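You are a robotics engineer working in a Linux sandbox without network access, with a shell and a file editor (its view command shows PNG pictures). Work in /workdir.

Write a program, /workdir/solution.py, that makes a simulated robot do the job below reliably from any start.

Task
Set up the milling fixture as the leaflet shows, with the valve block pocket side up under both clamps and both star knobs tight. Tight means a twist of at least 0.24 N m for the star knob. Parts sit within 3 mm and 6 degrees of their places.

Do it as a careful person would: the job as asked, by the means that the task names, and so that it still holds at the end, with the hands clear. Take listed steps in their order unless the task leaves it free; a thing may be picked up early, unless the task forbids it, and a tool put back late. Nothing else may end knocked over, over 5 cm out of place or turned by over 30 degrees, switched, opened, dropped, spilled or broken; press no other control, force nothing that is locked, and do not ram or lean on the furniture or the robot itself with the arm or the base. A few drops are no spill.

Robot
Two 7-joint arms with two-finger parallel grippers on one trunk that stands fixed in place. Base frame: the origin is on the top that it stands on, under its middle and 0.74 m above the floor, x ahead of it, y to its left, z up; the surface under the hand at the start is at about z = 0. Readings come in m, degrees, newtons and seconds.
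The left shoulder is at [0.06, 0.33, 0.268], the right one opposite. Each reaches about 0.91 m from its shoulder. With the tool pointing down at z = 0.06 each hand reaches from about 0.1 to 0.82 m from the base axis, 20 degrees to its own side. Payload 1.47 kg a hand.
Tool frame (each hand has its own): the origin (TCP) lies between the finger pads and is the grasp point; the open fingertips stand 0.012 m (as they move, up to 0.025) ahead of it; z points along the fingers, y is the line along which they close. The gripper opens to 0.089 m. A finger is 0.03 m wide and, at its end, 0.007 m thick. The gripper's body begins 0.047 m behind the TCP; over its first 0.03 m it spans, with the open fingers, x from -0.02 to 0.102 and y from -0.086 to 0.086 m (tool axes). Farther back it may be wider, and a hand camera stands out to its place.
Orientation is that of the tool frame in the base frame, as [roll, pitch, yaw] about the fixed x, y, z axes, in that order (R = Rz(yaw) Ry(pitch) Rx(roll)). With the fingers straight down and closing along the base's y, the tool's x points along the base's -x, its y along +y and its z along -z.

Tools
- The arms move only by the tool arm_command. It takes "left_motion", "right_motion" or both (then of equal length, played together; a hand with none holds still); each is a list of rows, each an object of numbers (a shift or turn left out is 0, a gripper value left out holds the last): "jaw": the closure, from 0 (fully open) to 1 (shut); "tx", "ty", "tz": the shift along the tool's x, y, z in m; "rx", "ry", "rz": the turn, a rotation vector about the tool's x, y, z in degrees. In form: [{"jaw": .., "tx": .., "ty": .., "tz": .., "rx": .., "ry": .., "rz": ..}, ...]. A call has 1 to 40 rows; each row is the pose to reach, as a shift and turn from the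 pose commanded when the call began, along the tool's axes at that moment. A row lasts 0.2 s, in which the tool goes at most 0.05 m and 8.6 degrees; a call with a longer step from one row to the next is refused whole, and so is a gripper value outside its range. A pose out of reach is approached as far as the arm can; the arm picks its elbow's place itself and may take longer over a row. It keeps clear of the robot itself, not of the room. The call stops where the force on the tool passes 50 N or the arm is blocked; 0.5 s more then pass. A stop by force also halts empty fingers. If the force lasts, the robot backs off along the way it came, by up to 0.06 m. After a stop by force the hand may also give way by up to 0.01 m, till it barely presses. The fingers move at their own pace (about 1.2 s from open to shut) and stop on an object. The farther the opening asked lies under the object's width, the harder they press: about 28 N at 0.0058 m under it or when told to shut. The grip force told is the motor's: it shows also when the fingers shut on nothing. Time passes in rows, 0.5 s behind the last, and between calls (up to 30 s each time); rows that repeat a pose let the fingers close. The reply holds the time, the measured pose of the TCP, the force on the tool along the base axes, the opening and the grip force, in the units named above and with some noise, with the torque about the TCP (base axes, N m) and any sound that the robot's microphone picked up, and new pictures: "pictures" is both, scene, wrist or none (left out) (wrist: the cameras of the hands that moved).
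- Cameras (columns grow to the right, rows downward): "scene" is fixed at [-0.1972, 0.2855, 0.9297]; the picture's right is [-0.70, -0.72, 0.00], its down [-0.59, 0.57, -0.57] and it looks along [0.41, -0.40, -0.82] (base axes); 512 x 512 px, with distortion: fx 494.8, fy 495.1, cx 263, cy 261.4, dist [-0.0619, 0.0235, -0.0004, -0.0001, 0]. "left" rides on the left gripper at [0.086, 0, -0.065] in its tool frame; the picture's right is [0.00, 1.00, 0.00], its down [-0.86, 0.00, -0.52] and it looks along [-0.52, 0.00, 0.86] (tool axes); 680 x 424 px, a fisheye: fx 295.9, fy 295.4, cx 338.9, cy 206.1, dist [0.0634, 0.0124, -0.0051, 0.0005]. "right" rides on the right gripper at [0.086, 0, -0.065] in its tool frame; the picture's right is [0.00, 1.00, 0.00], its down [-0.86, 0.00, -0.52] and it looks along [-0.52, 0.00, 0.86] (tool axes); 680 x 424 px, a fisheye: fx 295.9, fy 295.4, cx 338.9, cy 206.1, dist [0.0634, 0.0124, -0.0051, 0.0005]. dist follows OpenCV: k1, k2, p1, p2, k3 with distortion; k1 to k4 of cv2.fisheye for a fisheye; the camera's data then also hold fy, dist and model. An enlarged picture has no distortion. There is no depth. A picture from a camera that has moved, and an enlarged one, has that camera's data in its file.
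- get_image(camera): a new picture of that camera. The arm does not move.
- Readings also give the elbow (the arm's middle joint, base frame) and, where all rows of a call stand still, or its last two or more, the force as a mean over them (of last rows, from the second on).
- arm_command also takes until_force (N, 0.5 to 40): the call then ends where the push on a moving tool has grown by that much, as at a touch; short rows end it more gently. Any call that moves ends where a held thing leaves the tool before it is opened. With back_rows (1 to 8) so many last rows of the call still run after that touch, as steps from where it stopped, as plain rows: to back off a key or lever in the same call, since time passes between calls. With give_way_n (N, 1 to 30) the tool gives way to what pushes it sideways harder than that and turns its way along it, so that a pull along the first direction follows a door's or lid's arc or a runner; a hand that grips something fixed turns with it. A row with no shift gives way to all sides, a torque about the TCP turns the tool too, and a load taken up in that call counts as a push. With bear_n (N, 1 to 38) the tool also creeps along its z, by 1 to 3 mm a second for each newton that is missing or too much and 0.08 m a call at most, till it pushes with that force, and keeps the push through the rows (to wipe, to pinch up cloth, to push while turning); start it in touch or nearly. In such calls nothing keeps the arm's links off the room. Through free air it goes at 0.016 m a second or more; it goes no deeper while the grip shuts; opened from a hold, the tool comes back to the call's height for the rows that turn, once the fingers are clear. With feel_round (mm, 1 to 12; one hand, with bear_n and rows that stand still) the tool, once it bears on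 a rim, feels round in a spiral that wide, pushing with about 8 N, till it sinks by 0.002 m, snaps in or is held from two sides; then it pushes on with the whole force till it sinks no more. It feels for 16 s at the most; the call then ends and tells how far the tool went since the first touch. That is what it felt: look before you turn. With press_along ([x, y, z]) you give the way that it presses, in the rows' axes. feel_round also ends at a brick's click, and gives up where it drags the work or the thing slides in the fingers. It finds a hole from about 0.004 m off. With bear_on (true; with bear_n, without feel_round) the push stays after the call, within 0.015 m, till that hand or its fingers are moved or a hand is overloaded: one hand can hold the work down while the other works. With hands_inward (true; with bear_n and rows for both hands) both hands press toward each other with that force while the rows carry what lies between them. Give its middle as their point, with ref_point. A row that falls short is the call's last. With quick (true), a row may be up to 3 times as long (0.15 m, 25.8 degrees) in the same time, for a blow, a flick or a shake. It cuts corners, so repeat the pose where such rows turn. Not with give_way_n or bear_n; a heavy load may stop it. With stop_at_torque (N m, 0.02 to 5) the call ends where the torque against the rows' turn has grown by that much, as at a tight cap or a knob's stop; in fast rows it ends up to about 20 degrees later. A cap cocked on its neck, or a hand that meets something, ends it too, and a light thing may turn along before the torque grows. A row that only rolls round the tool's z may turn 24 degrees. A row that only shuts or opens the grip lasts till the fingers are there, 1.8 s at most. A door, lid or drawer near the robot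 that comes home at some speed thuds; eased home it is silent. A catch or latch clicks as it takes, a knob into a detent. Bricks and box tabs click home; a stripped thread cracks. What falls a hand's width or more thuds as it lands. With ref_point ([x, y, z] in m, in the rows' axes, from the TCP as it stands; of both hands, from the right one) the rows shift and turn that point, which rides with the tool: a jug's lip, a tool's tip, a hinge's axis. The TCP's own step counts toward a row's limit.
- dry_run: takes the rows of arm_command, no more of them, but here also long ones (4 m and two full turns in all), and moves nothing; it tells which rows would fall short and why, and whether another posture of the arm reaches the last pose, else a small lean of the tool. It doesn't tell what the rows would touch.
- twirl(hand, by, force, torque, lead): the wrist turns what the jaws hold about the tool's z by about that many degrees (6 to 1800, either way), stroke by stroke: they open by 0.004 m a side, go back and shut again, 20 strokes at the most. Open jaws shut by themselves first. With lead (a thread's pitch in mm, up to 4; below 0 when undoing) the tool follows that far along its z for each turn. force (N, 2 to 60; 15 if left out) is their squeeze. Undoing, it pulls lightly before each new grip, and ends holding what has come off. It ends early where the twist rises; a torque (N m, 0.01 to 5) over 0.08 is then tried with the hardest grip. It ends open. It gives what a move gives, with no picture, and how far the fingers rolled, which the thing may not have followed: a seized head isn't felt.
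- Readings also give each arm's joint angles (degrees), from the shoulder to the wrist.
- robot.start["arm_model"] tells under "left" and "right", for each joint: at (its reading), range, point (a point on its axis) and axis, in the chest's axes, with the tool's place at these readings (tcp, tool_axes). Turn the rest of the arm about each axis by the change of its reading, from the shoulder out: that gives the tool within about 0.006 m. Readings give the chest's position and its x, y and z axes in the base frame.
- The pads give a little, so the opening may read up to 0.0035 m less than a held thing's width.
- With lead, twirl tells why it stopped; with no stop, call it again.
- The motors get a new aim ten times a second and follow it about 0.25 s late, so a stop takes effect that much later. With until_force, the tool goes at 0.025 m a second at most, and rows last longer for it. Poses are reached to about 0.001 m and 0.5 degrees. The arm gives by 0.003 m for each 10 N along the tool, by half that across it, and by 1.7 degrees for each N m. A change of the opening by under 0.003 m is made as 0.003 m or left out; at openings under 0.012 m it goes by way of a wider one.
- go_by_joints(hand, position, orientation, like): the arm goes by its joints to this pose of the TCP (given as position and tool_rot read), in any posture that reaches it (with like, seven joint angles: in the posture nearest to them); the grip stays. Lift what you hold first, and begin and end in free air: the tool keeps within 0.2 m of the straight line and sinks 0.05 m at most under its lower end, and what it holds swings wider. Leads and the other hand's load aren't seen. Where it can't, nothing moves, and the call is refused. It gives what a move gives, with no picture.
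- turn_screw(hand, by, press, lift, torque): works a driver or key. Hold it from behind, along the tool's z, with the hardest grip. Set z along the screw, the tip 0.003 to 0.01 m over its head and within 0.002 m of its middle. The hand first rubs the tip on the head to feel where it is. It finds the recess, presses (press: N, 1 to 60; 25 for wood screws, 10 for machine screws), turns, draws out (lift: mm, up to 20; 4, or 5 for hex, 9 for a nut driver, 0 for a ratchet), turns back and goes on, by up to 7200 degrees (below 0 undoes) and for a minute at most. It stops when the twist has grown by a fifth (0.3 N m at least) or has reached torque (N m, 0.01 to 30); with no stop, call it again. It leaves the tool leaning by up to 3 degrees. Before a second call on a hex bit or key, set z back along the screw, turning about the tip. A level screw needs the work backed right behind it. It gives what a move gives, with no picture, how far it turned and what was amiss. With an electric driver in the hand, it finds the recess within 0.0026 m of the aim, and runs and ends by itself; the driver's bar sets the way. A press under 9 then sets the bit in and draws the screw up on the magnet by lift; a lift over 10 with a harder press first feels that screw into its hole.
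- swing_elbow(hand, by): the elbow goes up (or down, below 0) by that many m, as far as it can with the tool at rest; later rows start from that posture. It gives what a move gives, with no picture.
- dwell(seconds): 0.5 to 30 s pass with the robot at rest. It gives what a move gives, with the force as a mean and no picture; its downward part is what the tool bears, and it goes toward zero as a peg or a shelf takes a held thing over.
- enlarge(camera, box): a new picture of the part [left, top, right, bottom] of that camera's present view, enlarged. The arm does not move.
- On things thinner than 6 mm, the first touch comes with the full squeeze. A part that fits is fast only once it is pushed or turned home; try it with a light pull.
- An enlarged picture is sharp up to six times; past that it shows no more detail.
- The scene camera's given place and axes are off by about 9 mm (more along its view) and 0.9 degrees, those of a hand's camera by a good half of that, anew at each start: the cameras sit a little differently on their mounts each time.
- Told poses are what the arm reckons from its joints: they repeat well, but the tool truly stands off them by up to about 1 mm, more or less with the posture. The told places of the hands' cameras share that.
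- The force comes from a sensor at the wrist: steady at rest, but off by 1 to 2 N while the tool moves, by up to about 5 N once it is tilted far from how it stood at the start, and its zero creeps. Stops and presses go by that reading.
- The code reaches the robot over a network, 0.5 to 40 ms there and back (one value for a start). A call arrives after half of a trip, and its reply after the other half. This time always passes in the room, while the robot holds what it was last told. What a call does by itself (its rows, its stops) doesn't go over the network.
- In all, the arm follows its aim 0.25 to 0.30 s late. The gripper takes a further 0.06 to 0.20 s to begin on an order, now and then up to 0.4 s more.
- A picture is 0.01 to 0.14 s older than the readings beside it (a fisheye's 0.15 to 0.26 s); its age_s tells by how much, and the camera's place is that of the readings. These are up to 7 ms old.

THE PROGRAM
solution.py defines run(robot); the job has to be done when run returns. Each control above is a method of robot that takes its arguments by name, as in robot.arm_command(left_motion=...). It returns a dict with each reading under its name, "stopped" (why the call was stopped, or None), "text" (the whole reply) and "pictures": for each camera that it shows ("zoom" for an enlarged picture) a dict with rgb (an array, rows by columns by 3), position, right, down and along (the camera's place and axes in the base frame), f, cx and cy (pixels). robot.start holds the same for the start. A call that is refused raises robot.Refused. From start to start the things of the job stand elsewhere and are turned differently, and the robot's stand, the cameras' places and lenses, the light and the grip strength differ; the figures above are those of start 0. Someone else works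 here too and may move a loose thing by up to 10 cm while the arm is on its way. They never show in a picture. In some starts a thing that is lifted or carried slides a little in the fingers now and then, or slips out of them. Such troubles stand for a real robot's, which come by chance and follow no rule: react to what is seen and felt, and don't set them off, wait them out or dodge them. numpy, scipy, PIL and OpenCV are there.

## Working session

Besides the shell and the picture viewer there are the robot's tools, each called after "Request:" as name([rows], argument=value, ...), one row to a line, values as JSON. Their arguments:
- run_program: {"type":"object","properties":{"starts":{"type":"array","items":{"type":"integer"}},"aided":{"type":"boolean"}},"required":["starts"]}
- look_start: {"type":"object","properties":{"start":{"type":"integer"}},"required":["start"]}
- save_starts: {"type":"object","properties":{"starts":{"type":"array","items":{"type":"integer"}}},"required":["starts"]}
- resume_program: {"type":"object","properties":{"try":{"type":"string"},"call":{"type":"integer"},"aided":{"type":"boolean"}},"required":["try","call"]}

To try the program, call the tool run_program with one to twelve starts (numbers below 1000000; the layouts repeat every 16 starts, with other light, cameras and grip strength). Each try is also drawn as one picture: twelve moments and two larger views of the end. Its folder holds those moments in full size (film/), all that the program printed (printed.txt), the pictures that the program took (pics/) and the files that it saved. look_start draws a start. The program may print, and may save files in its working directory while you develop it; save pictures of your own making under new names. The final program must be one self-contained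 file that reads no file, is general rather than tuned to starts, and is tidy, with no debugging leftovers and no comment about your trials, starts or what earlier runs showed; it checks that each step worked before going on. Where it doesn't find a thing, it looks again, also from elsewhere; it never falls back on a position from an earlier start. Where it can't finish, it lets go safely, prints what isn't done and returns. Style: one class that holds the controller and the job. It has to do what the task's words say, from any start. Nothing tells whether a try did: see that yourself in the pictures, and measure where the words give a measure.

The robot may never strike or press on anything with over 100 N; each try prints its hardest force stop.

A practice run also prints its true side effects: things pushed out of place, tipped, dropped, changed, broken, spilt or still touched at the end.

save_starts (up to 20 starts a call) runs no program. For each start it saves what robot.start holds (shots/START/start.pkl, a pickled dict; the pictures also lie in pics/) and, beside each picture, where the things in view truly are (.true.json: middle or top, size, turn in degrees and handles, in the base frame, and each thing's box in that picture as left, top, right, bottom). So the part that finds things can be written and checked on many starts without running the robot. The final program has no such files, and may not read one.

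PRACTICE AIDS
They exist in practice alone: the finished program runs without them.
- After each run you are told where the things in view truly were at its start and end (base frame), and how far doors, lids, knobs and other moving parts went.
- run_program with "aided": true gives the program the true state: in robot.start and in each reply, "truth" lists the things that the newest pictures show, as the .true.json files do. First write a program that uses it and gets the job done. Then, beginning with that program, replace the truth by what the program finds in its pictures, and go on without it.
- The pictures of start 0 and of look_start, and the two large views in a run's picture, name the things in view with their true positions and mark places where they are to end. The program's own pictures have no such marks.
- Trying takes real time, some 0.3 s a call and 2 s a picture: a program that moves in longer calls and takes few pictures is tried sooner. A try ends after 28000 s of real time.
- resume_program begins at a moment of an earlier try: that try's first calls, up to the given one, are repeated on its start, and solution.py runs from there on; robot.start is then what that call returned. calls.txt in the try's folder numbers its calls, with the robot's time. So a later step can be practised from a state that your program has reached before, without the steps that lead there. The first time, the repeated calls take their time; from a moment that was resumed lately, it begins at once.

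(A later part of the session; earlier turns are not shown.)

```bash
cd /workdir && ls && wc -l src/* && cat src/20_motion*
```

```text
L
__pycache__
build.sh
dev
ed.py
pics
runs
shots
solution.py
src
start0
tmp
   348 src/00_head.py
    62 src/10_init.py
   295 src/20_motion.py
    72 src/30_camera.py
   216 src/35_edges.py
   118 src/40_furniture.py
   200 src/42_parts.py
   163 src/45_survey.py
   279 src/50_plan.py
   309 src/60_handle.py
   135 src/70_job.py
     4 src/99_run.py
  2201 total
    # ------------------------------------------------------------------------------------ arm model

    def chain(self, hand, angles):
        """Tool poses, joint points and joint axes for a batch of joint angles."""
        model = self.arms[hand]
        frames = np.tile(self.chest, (len(angles), 1, 1))
        points, axes = [], []
        for k, (point, axis) in enumerate(zip(np.array(model["point"]), unit(np.array(model["axis"])))):
            points.append(frames[:, :3, :3] @ point + frames[:, :3, 3])
            axes.append(frames[:, :3, :3] @ axis)
            step = np.tile(np.eye(4), (len(angles), 1, 1))
            step[:, :3, :3] = Rotation.from_rotvec(np.radians(angles[:, k] - model["at"][k])[:, None] * axis).as_matrix()
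            step[:, :3, 3] = point - step[:, :3, :3] @ point
            frames = frames @ step
        tool = pose(model["tcp"])
        tool[:3, :3] = np.array(model["tool_axes"]).T
        return frames @ tool, np.stack(points, 1), np.stack(axes, 1)

    def joint_signs(self, hand):
        """Which way the first and the last joint turn a downward tool about the vertical."""
        axes = self.chain(hand, np.array([[0.0, 0, 0, 100, 0, 80, 0]]))[2][0]
        return np.sign(axes[0, 2]), np.sign(axes[6, 2])

    def postures(self, hand, tools):
        """Elbow-up joint angles for tool poses, and how awkward each is (infinite if out of reach)."""
        tools = np.asarray(tools)
        first, last = self.joint_signs(hand)
        azimuth = heading((tools[:, :3, 3] - 0.2 * tools[:, :3, 2] - self.bases[hand]).T)
        yaw = np.degrees(np.arctan2(tools[:, 0, 1], -tools[:, 1, 1]))
        angles = np.tile([0.0, -10, 0, 115, 0, 75, 0], (len(tools), 1))
        angles[:, 0], angles[:, 6] = first * azimuth, last * wrap(yaw - azimuth)
        free = [0, 1, 3, 4, 5, 6]
        for _ in range(25):
            frames, points, axes = self.chain(hand, angles)
            turn = Rotation.from_matrix(tools[:, :3, :3] @ frames[:, :3, :3].transpose(0, 2, 1)).as_rotvec()
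            error = np.c_[tools[:, :3, 3] - frames[:, :3, 3], 0.2 * turn]
            slope = np.concatenate([np.cross(axes, frames[:, None, :3, 3] - points), 0.2 * axes], 2)[:, free]
            step = np.linalg.solve(slope @ slope.transpose(0, 2, 1) + 2e-4 * np.eye(6), slope @ error[..., None])[..., 0]
            angles[:, free] += np.degrees(step / np.maximum(1, np.abs(step).max(1, keepdims=True) / 0.35))
        angles[:, 6] = wrap(angles[:, 6])
        outside = np.maximum(EASY_JOINTS[0] - angles, angles - EASY_JOINTS[1]).clip(0)
        share = outside / np.where(angles < EASY_JOINTS[0], EASY_JOINTS[0] - SAFE_JOINTS[0], SAFE_JOINTS[1] - EASY_JOINTS[1])
        cost = 3 * (share ** 2).sum(1) + (np.abs(angles[:, [4, 6]]) / 180).sum(1) * 0.3
        cost[(share.max(1) > 1) | (norm(error) > 2 * MM)] = np.inf
        return angles, cost

    # ------------------------------------------------------------------------------------ clearance

    def things(self):
        """Everything known to stand about, without what a hand holds."""
        held = self.held.part if self.held else None
        return [thing for thing in self.guards + [self.plate, self.holder, self.leaflet] + self.parts
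                if thing is not None and thing is not held]

    def hand_points(self, gap):
        """Points on the fingers, and on the rest of the hand, in the tool frame."""
        key = round(gap, 3)
        if key not in self.hand_clouds:
            boxes = finger_boxes(key)
            self.hand_clouds[key] = (np.concatenate([box_points(b, 6) for b in boxes[:4]]),
                                     np.concatenate([box_points(b, 12) for b in boxes[4:]]
                                                    + [box_points(b, 20) for b in HAND_BOXES]))
        return self.hand_clouds[key]

    def room(self, hand, points, ignore=(), table=True):
        """For each set of points (n x m x 3), the least distance to the table, the wall and the things."""
        points = np.asarray(points)
        result = self.wall - points[..., 0].max(1)
        if table:
            result = np.minimum(result, points[..., 2].min(1))
        low, high = points.min(1), points.max(1)
        for thing in self.things() + [self.parked_arms[HANDS[hand == "left"]]]:
            if any(thing is other for other in ignore):
                continue
            hull = apply(thing.pose, thing.shape.hull)
            apart = norm(np.maximum(hull.min(0) - high, low - hull.max(0)).clip(0))
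            near = apart < np.minimum(result, 0.06)
            if near.any():
                gaps = distance(thing.shape.solids, apply(inverse(thing.pose), points[near])).min(1)
                result[near] = np.minimum(result[near], gaps)
        return result

    def clearance(self, hand, tools, gap, ignore=(), table=True):
        """The room round the fingers and round the rest of the hand at each tool pose."""
        return [self.room(hand, placed(tools, cloud), ignore, table or k == 1) for k, cloud in enumerate(self.hand_points(gap))]

    def swept(self, hand, tools):
        """Points on a hand as it is now, and on what it holds, at each tool pose."""
        load = [apply(self.held.in_hand, self.held.part.shape.skin)] if self.held and self.held.hand == hand else []
        return placed(tools, np.concatenate([*self.hand_points(self.gap(hand)), *load]))

    def leeway(self, hand, tools):
        return self.room(hand, self.swept(hand, tools))

    # --------------------------------------------------------------------------------------- motion

    def tool(self, hand):
        frame = pose(self.state[hand + "_position"])
        frame[:3, :3] = Rotation.from_euler("xyz", self.state[hand + "_tool_rot"], degrees=True).as_matrix()
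        return frame

    def gap(self, hand):
        return self.state[hand + "_finger_gap"]

    def command(self, hand, rows, **options):
        """One arm command; tells why it stopped early, if it did."""
        self.state = self.robot.arm_command(**{hand + "_motion": rows}, **options)
        self.wary |= "passed its limit" in (self.state["stopped"] or "")
        if self.state["stopped"] and "as much as was asked" not in self.state["stopped"]: log('    STOP', self.state["clock"], self.state["stopped"], self.tool(hand))  #dbg
        return self.state["stopped"]

    def set_gap(self, hand, gap):
        self.command(hand, [{"jaw": float(np.clip(1 - gap / FULL_GAP, 0, 1))}])

    @staticmethod
    def rows(start, tools):
        steps = [untwist(inverse(start) @ tool) for tool in tools]
        return [dict(zip(("tx", "ty", "tz", "rx", "ry", "rz"), map(float, np.r_[s[:3], np.degrees(s[3:])]))) for s in steps]

    @staticmethod
    def spaced(tools, stride, turn=7.5):
        """Poses along a path, no farther apart than a stride or a turn."""
        tools = list(tools)
        steps = [untwist(inverse(a) @ b) for a, b in zip(tools, tools[1:])]
        marks = np.cumsum([0] + [max(norm(s[:3]) / stride, np.degrees(norm(s[3:])) / turn) + 1e-6 for s in steps])
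        places = np.interp(np.linspace(0, marks[-1], int(np.ceil(marks[-1])) + 1)[1:], marks, np.arange(len(marks)))
        index = np.minimum(places.astype(int), len(steps) - 1)
        return [tools[k] @ twist(steps[k] * (place - k)) for k, place in zip(index, places)]

    def follow(self, hand, tools, stride=0.04, **options):
        """Moves along a path of tool poses, by feel after a knock; tells why it stopped early, if it did."""
        if self.wary:
            options.setdefault("until_force", 15)
        path = self.spaced([self.tool(hand)] + list(tools), stride)
        while path:
            start = self.tool(hand)
            path = self.spaced([start] + path, 1.15 * stride, 8.3) if len(path) > 1 else self.spaced([start] + path, stride)
            turns = [np.degrees(norm(untwist(inverse(start) @ tool)[3:])) for tool in path[:38]]
            count = next((k for k, turn in enumerate(turns) if turn > 170), len(turns))
            stopped = self.command(hand, self.rows(start, path[:count]), **options)
            self.check_hold(hand)
            if stopped:
                return stopped
            if count < len(path) and not self.arrived(hand, path[count - 1], 0.02, 5):
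                return "out of reach"
            path = path[count:]
        return None

    def arrived(self, hand, tool, shift=2 * MM, turn=1.0):
        error = untwist(inverse(self.tool(hand)) @ tool)
        return norm(error[:3]) < shift and np.degrees(norm(error[3:])) < turn

    def move(self, hand, tool, stride=0.04, exact=False):
        """A straight move through free air; true if the tool got there."""
        stopped = self.follow(hand, [tool], stride)
        if not stopped and not self.arrived(hand, tool, 0.4 * MM if exact else 2 * MM):
            stopped = self.follow(hand, [tool], stride)
        return not stopped and self.arrived(hand, tool)

    def route(self, hand, goal, tucked):
        """The lowest clear way to a goal: out to a first pose, by the joints to a second, and in.

        A tucked way runs high up and near to the arm's base.
        """
        start, angles = self.tool(hand), np.array(self.state[hand + "_joint angles"])

        def drawn_back(tool, height, inward):
            rise = max(0, height - tool[2, 3])
            apart = (tool[:3, 3] - self.bases[HANDS[hand == "left"]]) * (1, 1, 0)
            tool = shifted(tool, unit(apart) * np.clip(0.24 - norm(apart), 0, (0.4 if inward is None else 1.0) * rise))
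            if inward is None:
                return backed(tool, rise / max(-tool[2, 2], 0.6))
            radial = (tool[:3, 3] - self.bases[hand]) * (1, 1, 0)
            return shifted(tool, UP * rise - unit(radial) * np.clip(norm(radial) - 0.35, 0, inward))

        heights = min(start[2, 3], goal[2, 3]) + np.array([0, 0.015, 0.03, 0.05, 0.08, 0.12, 0.17, 0.23, 0.3])
        ends = [(drawn_back(start, height, first), drawn_back(goal, height, second))
                for height in ((0.26, 0.32, 0.2) if tucked else heights)
                for first, second in ((0, 0), (None, 0), (0, None), (0.07, 0.07), (0.16, 0.16), (0.5, 0.5))[5 * tucked:]]
        targets, costs = self.postures(hand, [tool for pair in ends for tool in pair])
        wanted = min(TRAVEL_ROOM, self.leeway(hand, [start, goal]).min() - 2 * MM)
        best = (min(wanted, 3 * MM) - 1e-4, None)
        for k, (first, second) in enumerate(ends):
            target = targets[2 * k + 1]
            if np.isinf(costs[2 * k + 1]) or (np.isinf(costs[2 * k]) and not np.allclose(first, start)):
                continue
            share = np.linspace(0, 1, 3 + int(np.abs(target - angles).max() / 4))[:, None]
            joints = angles + share * (target - angles)
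            way = self.chain(hand, joints)[0]
            way[:, :3, 3] += (1 - share) * (first[:3, 3] - way[0, :3, 3]) + share * (second[:3, 3] - way[-1, :3, 3])
            way[-1] = second
            wide = np.abs(target - angles)[[0, 2]].max() > 22
            merit = min(wanted, self.leeway(hand, self.spaced([start, *way, goal], 0.02, 10)).min())
            if norm(second[:3, 3] - first[:3, 3]) > 0.05:
                low = SWING_HEIGHT if wide and not self.held else CARRY_HEIGHT
                merit -= 5e-4 * max(0, low - self.swept(hand, way)[..., 2].min())
            if merit > best[0]:
                best = (merit, Record(first=first, way=way, joints=joints, wide=wide))
            if merit >= wanted:
                break
        return best[1]

    def legs(self, route):
        """Stops on a route's way, between which it bows out and sags so little that the joints may turn evenly."""
        places, begin = route.way[:, :3, 3], 0
        for end in range(2, len(places)):
            stretch = places[begin:end + 1]
            bow = norm(np.cross(stretch - stretch[0], unit(stretch[-1] - stretch[0]))).max()
            if bow > (0.035 if self.held else 0.07) or stretch[[0, -1], 2].min() - stretch[:, 2].min() > 0.015:
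                begin = end - 1
                yield begin
        yield len(places) - 1

    def by_joints(self, hand, tool, angles):
        turn = Rotation.from_matrix(tool[:3, :3]).as_euler("xyz", degrees=True)
        try:
            self.state = self.robot.go_by_joints(hand=hand, position=tool[:3, 3].tolist(), orientation=turn.tolist(),
                                                 like=angles.tolist())
        except self.robot.Refused as e:  #dbg
            log('    REFUSED', e, hand, self.tool(hand), tool, self.state[hand + '_joint angles'], angles.round())  #dbg
            return False  #dbg
        except self.robot.Refused:
            return False
        if self.state["stopped"]: log('    STOP J', self.state["clock"], self.state["stopped"], self.tool(hand))  #dbg
        self.check_hold(hand)
        return self.arrived(hand, tool, 0.01, 3)

    def get_free(self, hand):
        """Takes a hemmed-in hand to a freer pose nearby: higher, more upright or nearer home; true if it moved."""
        start = self.tool(hand)
        yaw, lean = yaw_and_lean(start)
        home = unit((self.bases[hand] + (0.35, 0, 0) - start[:3, 3]) * (1, 1, 0))
        tools = np.array([start] + [tool_pose(start[:3, 3] + UP * rise + home * way, yaw + turn, lean * share)
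                                    for rise in (0.02, 0.06, 0.12) for way in (0, 0.06, 0.15)
                                    for turn in (0, -35, 35) for share in (0, 0.5, 1)])
        rooms = self.leeway(hand, tools)
        merits = (rooms.clip(max=0.05) / 0.03 + tools[:, 2, 3].clip(max=0.2) / 0.1 - 2 * tools[:, 2, 2]
                  - 0.3 * self.postures(hand, tools)[1].clip(max=9))
        for k in np.argsort(-merits)[:(merits > merits[0] + 0.4).sum()]:
            if self.leeway(hand, self.spaced([start, tools[k]], 0.01, 4)).min() > min(rooms[0], 6 * MM) - MM:
                log('    FREE', hand, start, tools[k])  #dbg
                self.move(hand, tools[k], 0.02)
                return not self.arrived(hand, start, 0.01, 3)
        return False

    def swing(self, hand, goal):
        """Takes a hand to a pose in free air; true if it got there."""
        stride, setbacks = 0.025 if self.held else 0.04, 0
        for _ in range(7):
            route = self.route(hand, goal, setbacks > 0) or self.route(hand, goal, setbacks == 0)
            if route is None:
                log('    NO ROUTE', hand, self.tool(hand), goal)  #dbg
                if self.get_free(hand):
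                    continue
                return False
            if not route.wide:
                self.follow(hand, [route.first, *route.way[1:], goal], stride)
            elif not self.arrived(hand, route.first, 0.008, 3):
                if self.move(hand, route.first, stride):
                    continue
                log('    NOT OUT', hand, self.tool(hand), route.first)  #dbg
            else:
                all(self.by_joints(hand, route.way[leg], route.joints[leg]) for leg in self.legs(route))
            if self.arrived(hand, route.way[-1], 0.01, 3) and not self.arrived(hand, goal):
                self.follow(hand, [goal], stride)
            if self.arrived(hand, goal, 3 * MM, 2):
                self.wary = False
                return True
            setbacks += 1
            log('    NOT THERE', hand, self.tool(hand), goal, self.state[hand + "_joint angles"], self.state["text"].split("chest axes")[-1][60:300])  #dbg
            if setbacks > 1 and (setbacks > 2 or self.arrived(hand, goal, 0.03, 10)):
                break
        return False

    def travel(self, hand, goal):
        """Like swing, with the other arm parked first."""
        if not self.park(HANDS[hand == "left"]):
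            return False
        self.parked.discard(hand)
        return self.swing(hand, goal)

    def park(self, hand):
        """Swings an arm out to its own side; true if it is there."""
        azimuth = PARK_AZIMUTH * np.sign(self.bases[hand][1])
        place = self.bases[hand] + apply(pose(yaw=azimuth), (0.38, 0, 0.34))
        for limit in (110, 110, 0):
            if hand in self.parked:
                break
            wrist = np.clip(self.joint_signs(hand)[1] * self.state[hand + "_joint angles"][6], -limit, limit)
            if self.swing(hand, tool_pose(place, azimuth + wrist)):
                self.parked.add(hand)
            else:
                self.get_free(hand)
        return hand in self.parked
```

```bash
cd /workdir && cat dev/t33.py && cat dev/post.py && cat ed.py && cat build.sh
```

```text
from post import *
import re
from scipy.spatial.transform import Rotation
def put(J,hand,t):
    J.state=dict(J.state); J.state[hand+'_position']=t[:3,3]; J.state[hand+'_tool_rot']=Rotation.from_matrix(t[:3,:3]).as_euler('xyz',degrees=True)
    J.state[hand+'_joint angles']=J.postures(hand,[t])[0][0]
def parse(s):
    m=re.match(r'\[(.*?)\] yaw (\S+) lean (\S+)',s); return tool_pose(np.array(m[1].split(),float)/1000,float(m[2]),float(m[3]))
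for run in sys.argv[1:]:
    J,V=reload(run); J.held=None; seen=set(); view=0
    J.move=lambda hand,t,*a,**k: put(J,hand,t)
    for line in open(f'/workdir/runs/{run}/log.txt'):
        if '[view' in line: view=int(line.split()[1])
        if 'NO ROUTE' in line and line not in seen and len(seen)<12:
            seen.add(line); hand=line.split()[2]; a,b=[parse(s) for s in re.findall(r'<(.*?)>',line)]
            J.parts=V[view].parts; put(J,hand,a); J.state[hand+'_finger_gap']=V[view].gap; out=[]; t=time.time()
            for _ in range(4):
                r=J.route(hand,b,False) or J.route(hand,b,True); out.append('route' if r else 'none')
                if r or not J.get_free(hand): break
                out.append(F(J.tool(hand)))
            print(run,hand,F(a),F(b),out,round(time.time()-t))
from viz import *
import job
F=job._f
def reload(d):
    V,state=pickle.load(open(f'/workdir/runs/{d}/job.pkl','rb'))
    J=FixtureJob.__new__(FixtureJob); vars(J).update(state)
    for k,d in (("body",[]),("guards",[]),("parked_arms",{})): vars(J).setdefault(k,d)
    for t in J.body+J.guards+list(J.parked_arms.values())+[J.plate,J.holder,J.leaflet]+J.parts+([J.held.part] if J.held else []):
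        if t is not None: t.shape=SHAPES.get(t.kind)
    J.hand_clouds={}
    for k in ('wary','hunting'): vars(J).setdefault(k,False)
    for t in J.parts+[p for v in V for p in v.parts]+[J.plate,J.holder]: vars(t).setdefault('leaning',False)
    for v in V:
        v.lens['rgb']=cv2.imdecode(v.lens['rgb'],1)
        for p in v.parts+([v.held.part] if v.held else []): p.shape=SHAPES[p.kind]
    return J,V
def seats(): return [Record(kind=kind, pose=pose(np.array(place) * MM, yaw), depth=depth * MM, relays=0) for kind, place, yaw, depth in SEATS]
def desc(pl):
    return None if pl is None else f"{pl.hand} c={pl.cost:.2f} w={pl.width*1000:.0f} pick {F(pl.pick.tool)} {pl.pick.cost:.1f} o={pl.pick.opening*1000:.0f} place {F(pl.place.tool)} {pl.place.cost:.1f}"
import glob,re
def _files(): return sorted(glob.glob('/workdir/src/*.py'))
def sub(old,new,every=False):
    hits=[f for f in _files() if old in open(f).read()]
    n=sum(open(f).read().count(old) for f in hits)
    if n==0 or (n>1 and not every): print('!!! FAILED',n,repr(old[:70])); return
    for f in hits:
        s=open(f).read(); open(f,'w').write(s.replace(old,new))
def method(name,new):
    """replace a method (with its decorator) by new text"""
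    for f in _files():
        s=open(f).read()
        m=re.search(r'(    @staticmethod\n)?    def '+name+r'\(.*?\n(?=    def |    @static|    # ---|\Z)',s,re.S)
        if m:
            open(f,'w').write(s[:m.start()]+(new.strip('\n')+'\n\n' if new else '')+s[m.end():]); return
    print('!!! NO METHOD',name)
#!/bin/bash
# build.sh final -> clean solution.py ; build.sh devfile -> with logging
cd /workdir
cat src/[0-8]*.py dev/dbg.py > dev/job.py
if [ "$1" = final ]; then cat src/[0-9]*.py | grep -v '#dbg' > solution.py; else cat dev/job.py "${@:-dev/main.py}" > solution.py; fi
python3 -m py_compile solution.py
```

```bash
cd /workdir && cat src/00_head.py src/10_init.py
```

```text
"""Sets up the milling fixture as its leaflet shows.

The hand cameras are calibrated on the hole pattern of the base plate, and every thing is found by
fitting the edges of its model to the pictures.  Each part is then picked, measured in the hand, lowered
onto its seat under force control and checked.  A part that lies the wrong way up, or where no grasp
suits its seat, is first put down again on a free spot.  Lengths are in m, angles in degrees.
"""
from types import SimpleNamespace as Record

import cv2
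import numpy as np
from scipy.optimize import least_squares
from scipy.spatial.transform import Rotation

MM = 0.001
HANDS = ("left", "right")
UP = np.array([0.0, 0.0, 1.0])


# ---------------------------------------------------------------------------------------------- poses

def pose(position=(0, 0, 0), yaw=0.0, tilt=0.0):
    """A 4 x 4 pose: tilted about its y, turned about the vertical, then shifted."""
    a, b = np.radians(yaw), np.radians(tilt)
    ca, sa, cb, sb = np.cos(a), np.sin(a), np.cos(b), np.sin(b)
    return np.array([[ca * cb, -sa, ca * sb, position[0]], [sa * cb, ca, sa * sb, position[1]],
                     [-sb, 0.0, cb, position[2]], [0.0, 0.0, 0.0, 1.0]])


def twist(values):
    """The pose made of a shift (first three values) and a rotation vector in radians."""
    result = np.eye(4)
    result[:3, :3] = Rotation.from_rotvec(values[3:]).as_matrix()
    result[:3, 3] = values[:3]
    return result


def untwist(frame):
    return np.r_[frame[:3, 3], Rotation.from_matrix(frame[:3, :3]).as_rotvec()]


def inverse(frame):
    result = np.eye(4)
    result[:3, :3] = frame[:3, :3].T
    result[:3, 3] = -frame[:3, :3].T @ frame[:3, 3]
    return result


def apply(frame, points):
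    return np.asarray(points) @ frame[:3, :3].T + frame[:3, 3]


def placed(frames, points):
    """The same points in each of several frames."""
    frames = np.asarray(frames)
    return points @ frames[:, :3, :3].transpose(0, 2, 1) + frames[:, None, :3, 3]


def shifted(frame, shift):
    result = frame.copy()
    result[:3, 3] += shift
    return result


def backed(tool, way):
    """A tool pose drawn back along its fingers."""
    return shifted(tool, -way * tool[:3, 2])


def tool_pose(position, yaw, lean=0.0):
    """Fingers down with the camera on the side `yaw`; a positive lean raises the camera's side."""
    return pose(position, yaw) @ np.diag([1.0, -1.0, -1.0, 1.0]) @ pose(tilt=lean)


def yaw_and_lean(tool):
    yaw = np.degrees(np.arctan2(tool[0, 1], -tool[1, 1]))
    return yaw, np.degrees(np.arctan2(tool[2, 0], -tool[2, 2]))


def heading(vector):
    return np.degrees(np.arctan2(vector[1], vector[0]))


def wrap(angle):
    return (angle + 180.0) % 360.0 - 180.0


def norm(vectors):
    return np.linalg.norm(vectors, axis=-1)


def unit(vectors):
    return vectors / (norm(vectors)[..., None] + 1e-12)


# --------------------------------------------------------------------------------------------- shapes
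# Shapes are written in mm.  A loft is a stack of rings; a solid is a rounded box, for clearance and sight.

def ring(radius, height, at=(0, 0), lobes=0.0):
    angle = np.linspace(0, 2 * np.pi, 48, endpoint=False)
    radius = radius - lobes * np.cos(6 * angle)
    return np.c_[at[0] + radius * np.sin(angle), at[1] - radius * np.cos(angle), np.full(48, height)]


def lathe(*profile, at=(0, 0)):
    return np.array([ring(radius, height, at) for radius, height in profile])


def bore(x, y, radius, top):
    """The mouth of a hole, out to the edge of its chamfer."""
    return lathe((radius + 1, top), (radius, top), (radius - 1, top - 1), at=(x, y))


def through_bore(x, y, radius, top):
    return [bore(x, y, radius, top), (bore(x, y, radius, top) * (1, 1, -1) + (0, 0, top))[::-1]]


def prism(outline, bottom, top, chamfer):
    outline = np.array(outline, float)
    inset = outline * (1 - chamfer / np.abs(outline).max(0))
    layers = ((inset / 9, bottom), (inset, bottom), (outline, bottom + chamfer), (outline, top - chamfer),
              (inset, top), (inset / 9, top))
    return np.array([np.c_[xy, np.full(len(xy), height)] for xy, height in layers])


def rounded(half_x, half_y, radius):
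    return [(sx * (half_x - radius) + radius * np.cos(a), sy * (half_y - radius) + radius * np.sin(a))
            for k, (sx, sy) in enumerate(((1, 1), (-1, 1), (-1, -1), (1, -1)))
            for a in (k + np.linspace(0, 1, 5)) * np.pi / 2]


def cylinder(radius, bottom, top, at=(0, 0)):
    return at[0], at[1], 0, 0, radius, bottom, top


def box(half_x, half_y, bottom, top, at=(0, 0), radius=0):
    return at[0], at[1], half_x - radius, half_y - radius, radius, bottom, top


def box_points(ranges, spacing=1e3):
    """Points on the faces of a box given in mm; only its corners unless a spacing is given."""
    axes = [np.linspace(a, b, int(np.ceil(abs(b - a) / spacing)) + 1) for a, b in ranges]
    grid = np.stack(np.meshgrid(*axes, indexing="ij"), -1)
    outer = np.ones(grid.shape[:3], bool)
    outer[1:-1, 1:-1, 1:-1] = False
    return grid[outer] * MM



LINK_BALL = 0.07 * unit(box_points(((-1, 1),) * 3, 1))


def shape(lofts, solids, spacing=1.5):
    """Samples every edge of the lofts, with its direction and the normals of the two faces at it."""
    edges = []
    for rings in lofts:
        ahead = np.roll(rings, -1, 1)
        faces = unit(np.cross(ahead[:-1] - rings[1:], ahead[1:] - rings[:-1]))
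        for group in ((rings[1:-1], ahead[1:-1], faces[:-1], faces[1:]),
                      (rings[:-1], rings[1:], np.roll(faces, 1, 1), faces)):
            edges.append(np.stack(group, 2).reshape(-1, 4, 3))
    edges = np.concatenate(edges or [np.zeros((0, 4, 3))])
    edges = edges[(edges[:, 2] * edges[:, 3]).sum(1) < 0.9999]
    length = norm(edges[:, 1] - edges[:, 0])
    count = np.ceil(length / spacing).astype(int)
    index = np.repeat(np.arange(len(edges)), count)
    share = (np.arange(len(index)) - (np.cumsum(count) - count)[index] + 0.5) / count[index]
    start, end, one, other = edges[index].transpose(1, 0, 2)
    solids = np.array(solids, float) * MM
    corners = [np.concatenate([ring(r, z, (x + sx * hx, y + sy * hy))[::4] for z in (z0, z1)
                               for sx, sy in ((1, 1), (-1, 1), (-1, -1), (1, -1))])
               for x, y, hx, hy, r, z0, z1 in solids]
    corners = [np.unique(points.round(5), axis=0) for points in corners]
    hull = np.concatenate(corners)
    skin = box_points(np.c_[hull.min(0), hull.max(0)] / MM, 7)
    skin = np.r_[hull, skin[distance(solids, skin) < MM]]
    return Record(points=(start + share[:, None] * (end - start)) * MM, tangents=unit(end - start),
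                  one=one, other=other, sharp=(one * other).sum(1) < 0.85, length=(length / count)[index],
                  solids=solids, corners=corners, hull=hull, skin=skin, middle=(hull.min(0) + hull.max(0)) / 2,
                  reach=norm(hull.max(0) - hull.min(0)) / 2)


def distance(solids, points):
    """Signed distance from points (in the solids' frame) to the nearest of the solids."""
    result = np.inf
    for x, y, half_x, half_y, radius, bottom, top in solids:
        a, b = np.abs(points[..., 0] - x) - half_x, np.abs(points[..., 1] - y) - half_y
        flat = np.hypot(np.maximum(a, 0), np.maximum(b, 0)) + np.minimum(np.maximum(a, b), 0) - radius
        tall = np.maximum(bottom - points[..., 2], points[..., 2] - top)
        result = np.minimum(result, np.hypot(np.maximum(flat, 0), np.maximum(tall, 0))
                            + np.minimum(np.maximum(flat, tall), 0))
    return result


def pin_shape(radius):
    return shape([lathe((0.1, 0), (radius - 1.2, 0), (radius, 1.2), (radius, 44.8), (radius - 1.2, 46), (0.1, 46))],
                 [cylinder(radius, 0, 46)])


PLATE_TOP = 30
PLATE_HOLES = ((0, -56, 6), (54, 18, 6), (54, -18, 6), (-54, 0, 6), (-26, 12, 5.2), (24, 12, 7.3),
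               (116, 0, 6), (-116, 0, 6))
PLATE_SCREWS = ((122, 58), (122, -58), (-122, 58), (-122, -58))
PLATE_MARKS = np.array([(x, y, PLATE_TOP, r) for x, y, r in PLATE_HOLES] + [(x, y, PLATE_TOP + 1, 6.3) for x, y in PLATE_SCREWS]) * MM
STUDS = ((84, 0), (-84, 0))
STUD_TOP = 92.5
HOLDER_TOP = 20
PEG_TOP = 29
HOLDER_FLOOR = 6
HOLDER_PEGS = ((-78, 58), (-26, 58))
HOLDER_HOLES = tuple((x, y) for y in (0, -58) for x in (-78, -26, 26, 78))
SPIGOT = ((0.1, 0), (4, 0), (5, 1), (5, 13))
SPHERE = tuple((9 * np.sin(a), 46 - 9 * np.cos(a)) for a in np.linspace(0.46, 3.13, 13))

SHAPES = {
    "plate": shape([prism(rounded(140, 75, 8), 8, PLATE_TOP, 1)]
                   + [np.r_[bore(x, y, r, PLATE_TOP), [ring(r - 1, PLATE_TOP - 2, (x, y))]] for x, y, r in PLATE_HOLES]
                   + [lathe((4, PLATE_TOP), (4, STUD_TOP - 1), (3, STUD_TOP), (0.1, STUD_TOP), at=at) for at in STUDS],
                   [box(140, 75, 0, PLATE_TOP, radius=8)] + [cylinder(4, PLATE_TOP, STUD_TOP, at) for at in STUDS]
                   + [cylinder(6.5, PLATE_TOP, PLATE_TOP + 4, at) for at in PLATE_SCREWS], 4),
    "holder": shape([prism(rounded(103, 83, 6), 0, HOLDER_TOP, 1)]
                    + [bore(x, y, 5.9, HOLDER_TOP) for x, y in HOLDER_HOLES],
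                    [box(103, 83, 0, HOLDER_TOP, radius=6)] + [cylinder(7.5, 0, PEG_TOP, at) for at in HOLDER_PEGS], 4),
    "leaflet": shape([prism([(0, -210), (297, -210), (297, 210), (0, 210)], -1, 0, 0.01)],
                     [box(152, 212, -50, 0, at=(146, 0)), box(8, 212, -10, 7), box(85, 212, -120, 0, at=(145, 0)),
                      box(35, 212, -170, 0, at=(115, 0))], 6),
    "button": shape([lathe(*SPIGOT, (7.5, 13), (8, 13.5), (8, 24), (7, 25), (0.1, 25))],
                    [cylinder(5, 0, 13), cylinder(8, 13, 25)]),
    "thick pin": pin_shape(6),
    "thin pin": pin_shape(4),
    "post": shape([lathe(*SPIGOT, (9.5, 13), (10, 13.5), (10, 48.3), (9.3, 49), (4, 49), (4, 54.5), (2.5, 56),
                         (0.1, 56))], [cylinder(5, 0, 13), cylinder(10, 13, 49), cylinder(4, 49, 56)]),
    "ball": shape([lathe(*SPIGOT, (8.5, 13), (9, 13.5), (9, 25), (7, 27), (4, 27), *SPHERE)],
                  [cylinder(5, 0, 13), cylinder(9, 13, 26), cylinder(4, 26, 40), cylinder(6, 39, 55),
                   cylinder(9, 43, 49)]),
    "washer": shape([lathe((4.3, 3), (4.3, 1), (5.3, 0), (11.2, 0), (12, 0.8), (12, 5.2), (11.2, 6), (5.3, 6),
                           (4.3, 5), (4.3, 3))], [cylinder(12, 0, 6)]),
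    "knob": shape([np.array([ring(0.1, 0), ring(4.5, 0), ring(8.3, 0), ring(8.8, 0.5), ring(8.8, 14.6),
                             *(ring(r, z, lobes=1.87) for r, z in ((15.2, 14.6), (17.8, 17.2), (17.8, 25.2), (16, 28.1))),
                             ring(0.1, 28.1)])],
                  [cylinder(9, 0, 14), cylinder(17.5, 14, 28)]),
    "clamp": shape([prism([(38, -7), (38, 7), (24, 14), (-38, 14), (-38, -14), (24, -14)], 0, 12, 0.6),
                    *through_bore(-26, 0, 5.3, 12), *through_bore(6, 0, 5.3, 12)],
                   [box(32, 14, 0, 12, at=(-6, 0)), box(38, 7, 0, 12)], 2),
    "block": shape([prism(rounded(65, 28, 3), 0, 24, 0.8), bore(0, -9, 14, 24), *through_bore(24, 12, 7.3, 24),
                    *through_bore(-26, 12, 5.3, 24)], [box(65, 28, 0, 24, radius=3)], 3),
    "column": shape([], [cylinder(64, 0, 12), cylinder(56, 0, 215), cylinder(66, 205, 335)]),
    "mast": shape([], [cylinder(51, 0, 65), cylinder(44, 65, 120), box(85, 30, 100, 145, at=(-32, 0)),
                       box(45, 22, 145, 700, at=(-45, 0))]),
    # Guards are the spaces round the robot's body that it keeps its own hands out of.
    "column guard": shape([], [cylinder(65, 0, 13), cylinder(58, 0, 40), cylinder(67, 30, 110, at=(18, 0)),
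                               cylinder(69, 100, 215, at=(1, 0)), cylinder(82, 190, 335)]),
    "mast guard": shape([], [cylinder(66, 0, 120), box(100, 45, 85, 160, at=(-32, 0), radius=15),
                             box(60, 37, 145, 700, at=(-45, 0), radius=15)]),
    **{f"{hand} arm guard": shape([], [box(82, 111, 190, 500, at=(0, 38 * side), radius=56),
                                       box(330, 100, 400, 720, at=(250, 0), radius=60)])
       for hand, side in zip(HANDS, (-1, 1))},
}

# The tilts at which each part rests on a level top, the angle after which it repeats about its own axis,
# the parts that are not grey, and those that are the same upside down.
RESTS = {"button": (0, 90, 180), "thick pin": (0, 90), "thin pin": (0, 90), "post": (0, 90, 180), "ball": (0, 90),
         "washer": (0, 90), "knob": (0, 61, 90, 180), "clamp": (0,), "block": (0, 180)}
PERIODS = {"knob": 60, "clamp": 360, "block": 360}
COLOURS = {"knob": "red", "button": "yellow"}
REVERSIBLE = ("thick pin", "thin pin", "washer", "clamp")


# The job: the parts in the leaflet's order.  A seat has its pose on the plate (mm, yaw), and the depth
# over which the part slides into it.
SEATS = (("button", (54, 18, 17), 0, 13), ("button", (54, -18, 17), 0, 13), ("button", (-54, 0, 17), 0, 13),
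         ("thick pin", (24, 12, 16), 0, 14), ("thin pin", (-26, 12, 16), 0, 14), ("block", (0, 0, 42), 0, 20),
         ("post", (116, 0, 17), 0, 13), ("post", (-116, 0, 17), 0, 13),
         ("clamp", (90, 0, 66), 180, STUD_TOP - 66), ("clamp", (-90, 0, 66), 0, STUD_TOP - 66),
         ("washer", (84, 0, 78), 0, STUD_TOP - 78), ("washer", (-84, 0, 78), 0, STUD_TOP - 78),
         ("knob", (84, 0, 84), 0, STUD_TOP - 84), ("knob", (-84, 0, 84), 0, STUD_TOP - 84), ("ball", (0, -56, 17), 0, 13))


def grip(width, xs, zs, frame=np.eye(4), cost=0.0):
    """A way to take a part: the fingers close along the y of a frame in it, on the given lines and heights (mm)."""
    return Record(width=width * MM, frame=frame, cost=cost, touch=np.array([(x, 0, z) for x in xs for z in zs]) * MM)


def end_grips(length):
    return [grip(length, (-2, 0, 2), range(-2, 3), pose((0, 0, length * MM / 2), tilt=tilt) @ pose(tilt=-90) @ pose(yaw=90), 2.5)
            for tilt in (0, 180)]


def face_grips(thickness, xs, zs):
    return [grip(thickness, xs, zs, pose((0, 0, thickness * MM / 2)) @ twist([0, 0, 0, roll, 0, 0]), 0.5)
            for roll in (np.pi / 2, -np.pi / 2)]


GRIPS = {
    "button": [grip(16, [0], range(14, 25)), grip(10, [0], range(1, 13), cost=0.8)] + end_grips(25),
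    "thick pin": [grip(12, [0], range(2, 45))] + end_grips(46),
    "thin pin": [grip(8, [0], range(2, 45))] + end_grips(46),
    "post": [grip(20, [0], range(14, 49))] + end_grips(56),
    "ball": [grip(18, [0], [*range(14, 26), 45, 46, 47])] + end_grips(55),
    "washer": [grip(24, [0], range(1, 6))],
    "knob": [grip(34.7, (-9, 9), range(17, 26)), grip(39.3, [0], range(17, 26), pose(yaw=30), 1.5)],
    "clamp": [grip(28, range(-37, 24, 4), range(1, 12), pose(yaw=0)), grip(28, range(-23, 38, 4), range(1, 12), pose(yaw=180))]
             + [grip(76, (-6, 0, 6), range(1, 12), pose(yaw=yaw), 2.0) for yaw in (90, -90)]
             + face_grips(12, range(-24, 25, 4), range(-13, 14, 2)),
    "block": [grip(56, range(-60, 61, 5), range(1, 24, 2), pose(yaw=yaw)) for yaw in (0, 180)]
             + face_grips(24, range(-60, 61, 5), range(-26, 27, 4)),
}


def resting(kind, place, yaw, tilt, spin=0):
    """The pose of a part that is spun about its own axis and tilted, and rests with its middle over a place."""
    frame = pose(yaw=yaw, tilt=tilt) @ pose(yaw=spin + 30 * (kind == "knob" and tilt % 180 > 0))
    model = SHAPES[kind]
    return shifted(frame, np.asarray(place) - np.r_[apply(frame, model.middle)[:2], apply(frame, model.hull)[:, 2].min()])


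def middle(thing):
    return apply(thing.pose, thing.shape.middle)


def overlap(one, other):
    """How deep two things reach into each other."""
    return -min(distance(b.shape.solids, apply(inverse(b.pose) @ a.pose, np.r_[a.shape.skin, a.shape.points[::7], [a.shape.middle]])).min()
                for a, b in ((one, other), (other, one)))


# The gripper: fingertip travel, and the boxes (x, y and z ranges in the tool frame, mm) that make up the hand.
FULL_GAP = 0.089
PAD_HALF_WIDTH = 0.015
PAD_LENGTH = 0.040
HAND_BOXES = (((-26, 32), (-50, 50), (-80, -46)), ((-38, 38), (-50, 50), (-170, -80)),
              ((-60, -30), (-18, 18), (-122, -78)), ((70, 108), (-18, 18), (-100, -64)),
              ((30, 75), (-10, 10), (-128, -84)), ((-46, 46), (-46, 46), (-300, -170)))


def fingertip(gap):
    """How far the fingertips stand ahead of the TCP at an opening."""
    return np.sqrt(0.055 ** 2 - (gap / 2 - 0.009) ** 2) - 0.0297


def finger_boxes(gap):
    tip, inner = fingertip(gap) / MM, gap / 2 / MM
    boxes = (((-15, 15), (inner, inner + 7), (tip - 9, tip)), ((-15, 15), (inner, inner + 12.5), (tip - 40, tip - 9)),
             ((-15, 15), (inner, inner + 17), (tip - 55, tip - 40)),
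             ((-9, 9), (inner + 10, inner + 34), (tip - 75, tip - 50)),
             ((-9, 9), (inner + 20, min(inner + 51, 86)), (tip - 90, tip - 60)))
    return [(x, (side * y[0], side * y[1]), z) for x, y, z in boxes for side in (1, -1)]

# Joint angles that are comfortable, and those beyond which no pose is planned.
EASY_JOINTS = np.array([[-100.0, -55, -1, 50, -70, 35, -125], [100, 60, 1, 155, 70, 130, 125]])
SAFE_JOINTS = np.array([[-160.0, -105, -2, 30, -125, 8, -168], [160, 100, 2, 183, 125, 170, 168]])
BENCH_HALF_WIDTH = 0.67
WALL_BEHIND_PLATE = 0.42
FINGER_HEIGHTS = np.array([0.3, 1.2, 4, 8, 14, 22, 32]) * MM
TRAVEL_ROOM = 0.025
CARRY_HEIGHT = 0.072
SWING_HEIGHT = 0.17
SEAT_TOLERANCE = 2.3 * MM
KNOB_TORQUE = 0.4
KNOB_PITCH = 1.25
HOVER = 0.018
PULL_OUT = 0.028
PARK_AZIMUTH = 120
RAY_STEPS = np.array([2, 4, 6.5, 9, 12, 16, 20, 25, 30, 36, 43, 51, 60, 70]) * MM
EDGE_TRUST = 0.2
LENS_FIELD = np.radians(61)
LEAFLET_SLOPE = 62
# Views of the plate for calibration: where along it to aim, from how far, and at what slant.
CALIBRATION_VIEWS = ((0, 0.40, 0), (0.08, 0.30, 25), (-0.08, 0.30, 25), (-0.07, 0.26, 5), (0.07, 0.26, 5),
                     (0, 0.36, 25), (0, 0.32, 10), (0, 0.44, 15))

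Unfinished = RuntimeError
Slipped = InterruptedError


class FixtureJob:
    """The controller of the two arms, and the job that they do."""

    def __init__(self, robot):
        self.robot = robot
        self.state = start = robot.start
        self.arms = start["arm_model"]
        self.chest = pose(start["chest position"])
        self.chest[:3, :3] = np.array(start["chest axes"]).T
        self.bases = {hand: apply(self.chest, self.arms[hand]["point"][0]) * (1, 1, 0) for hand in HANDS}
        self.lenses = {hand: start["pictures"][hand] for hand in HANDS}
        self.mounts = {hand: inverse(self.tool(hand)) @ self.told_camera(self.lenses[hand]) for hand in HANDS}
        self.mount_errors = {hand: np.eye(4) for hand in HANDS}
        self.calibrated = set()
        self.hand_clouds = {}
        self.parked = set()
        self.held = None
        self.wary = self.hunting = False
        self.wall = 0.70
        self.body = [self.thing("mast", np.eye(4))] + [self.thing("column", pose(base)) for base in self.bases.values()]
        self.guards = [self.thing(thing.kind + " guard", thing.pose) for thing in self.body]
        self.parked_arms = {hand: self.thing(f"{hand} arm guard", pose(base, PARK_AZIMUTH * np.sign(base[1])))
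                            for hand, base in self.bases.items()}
        self.plate = self.holder = self.leaflet = None
        self.plates = {}
        self.bench_colours = {}
        self.parts = []
        self.doubts = []
        self.failures = []
        self.phantoms = []

    @staticmethod
    def thing(kind, frame):
        return Record(kind=kind, shape=SHAPES[kind], pose=frame, seated=False, stowed=False, leaning=False, merit=0.0)
```

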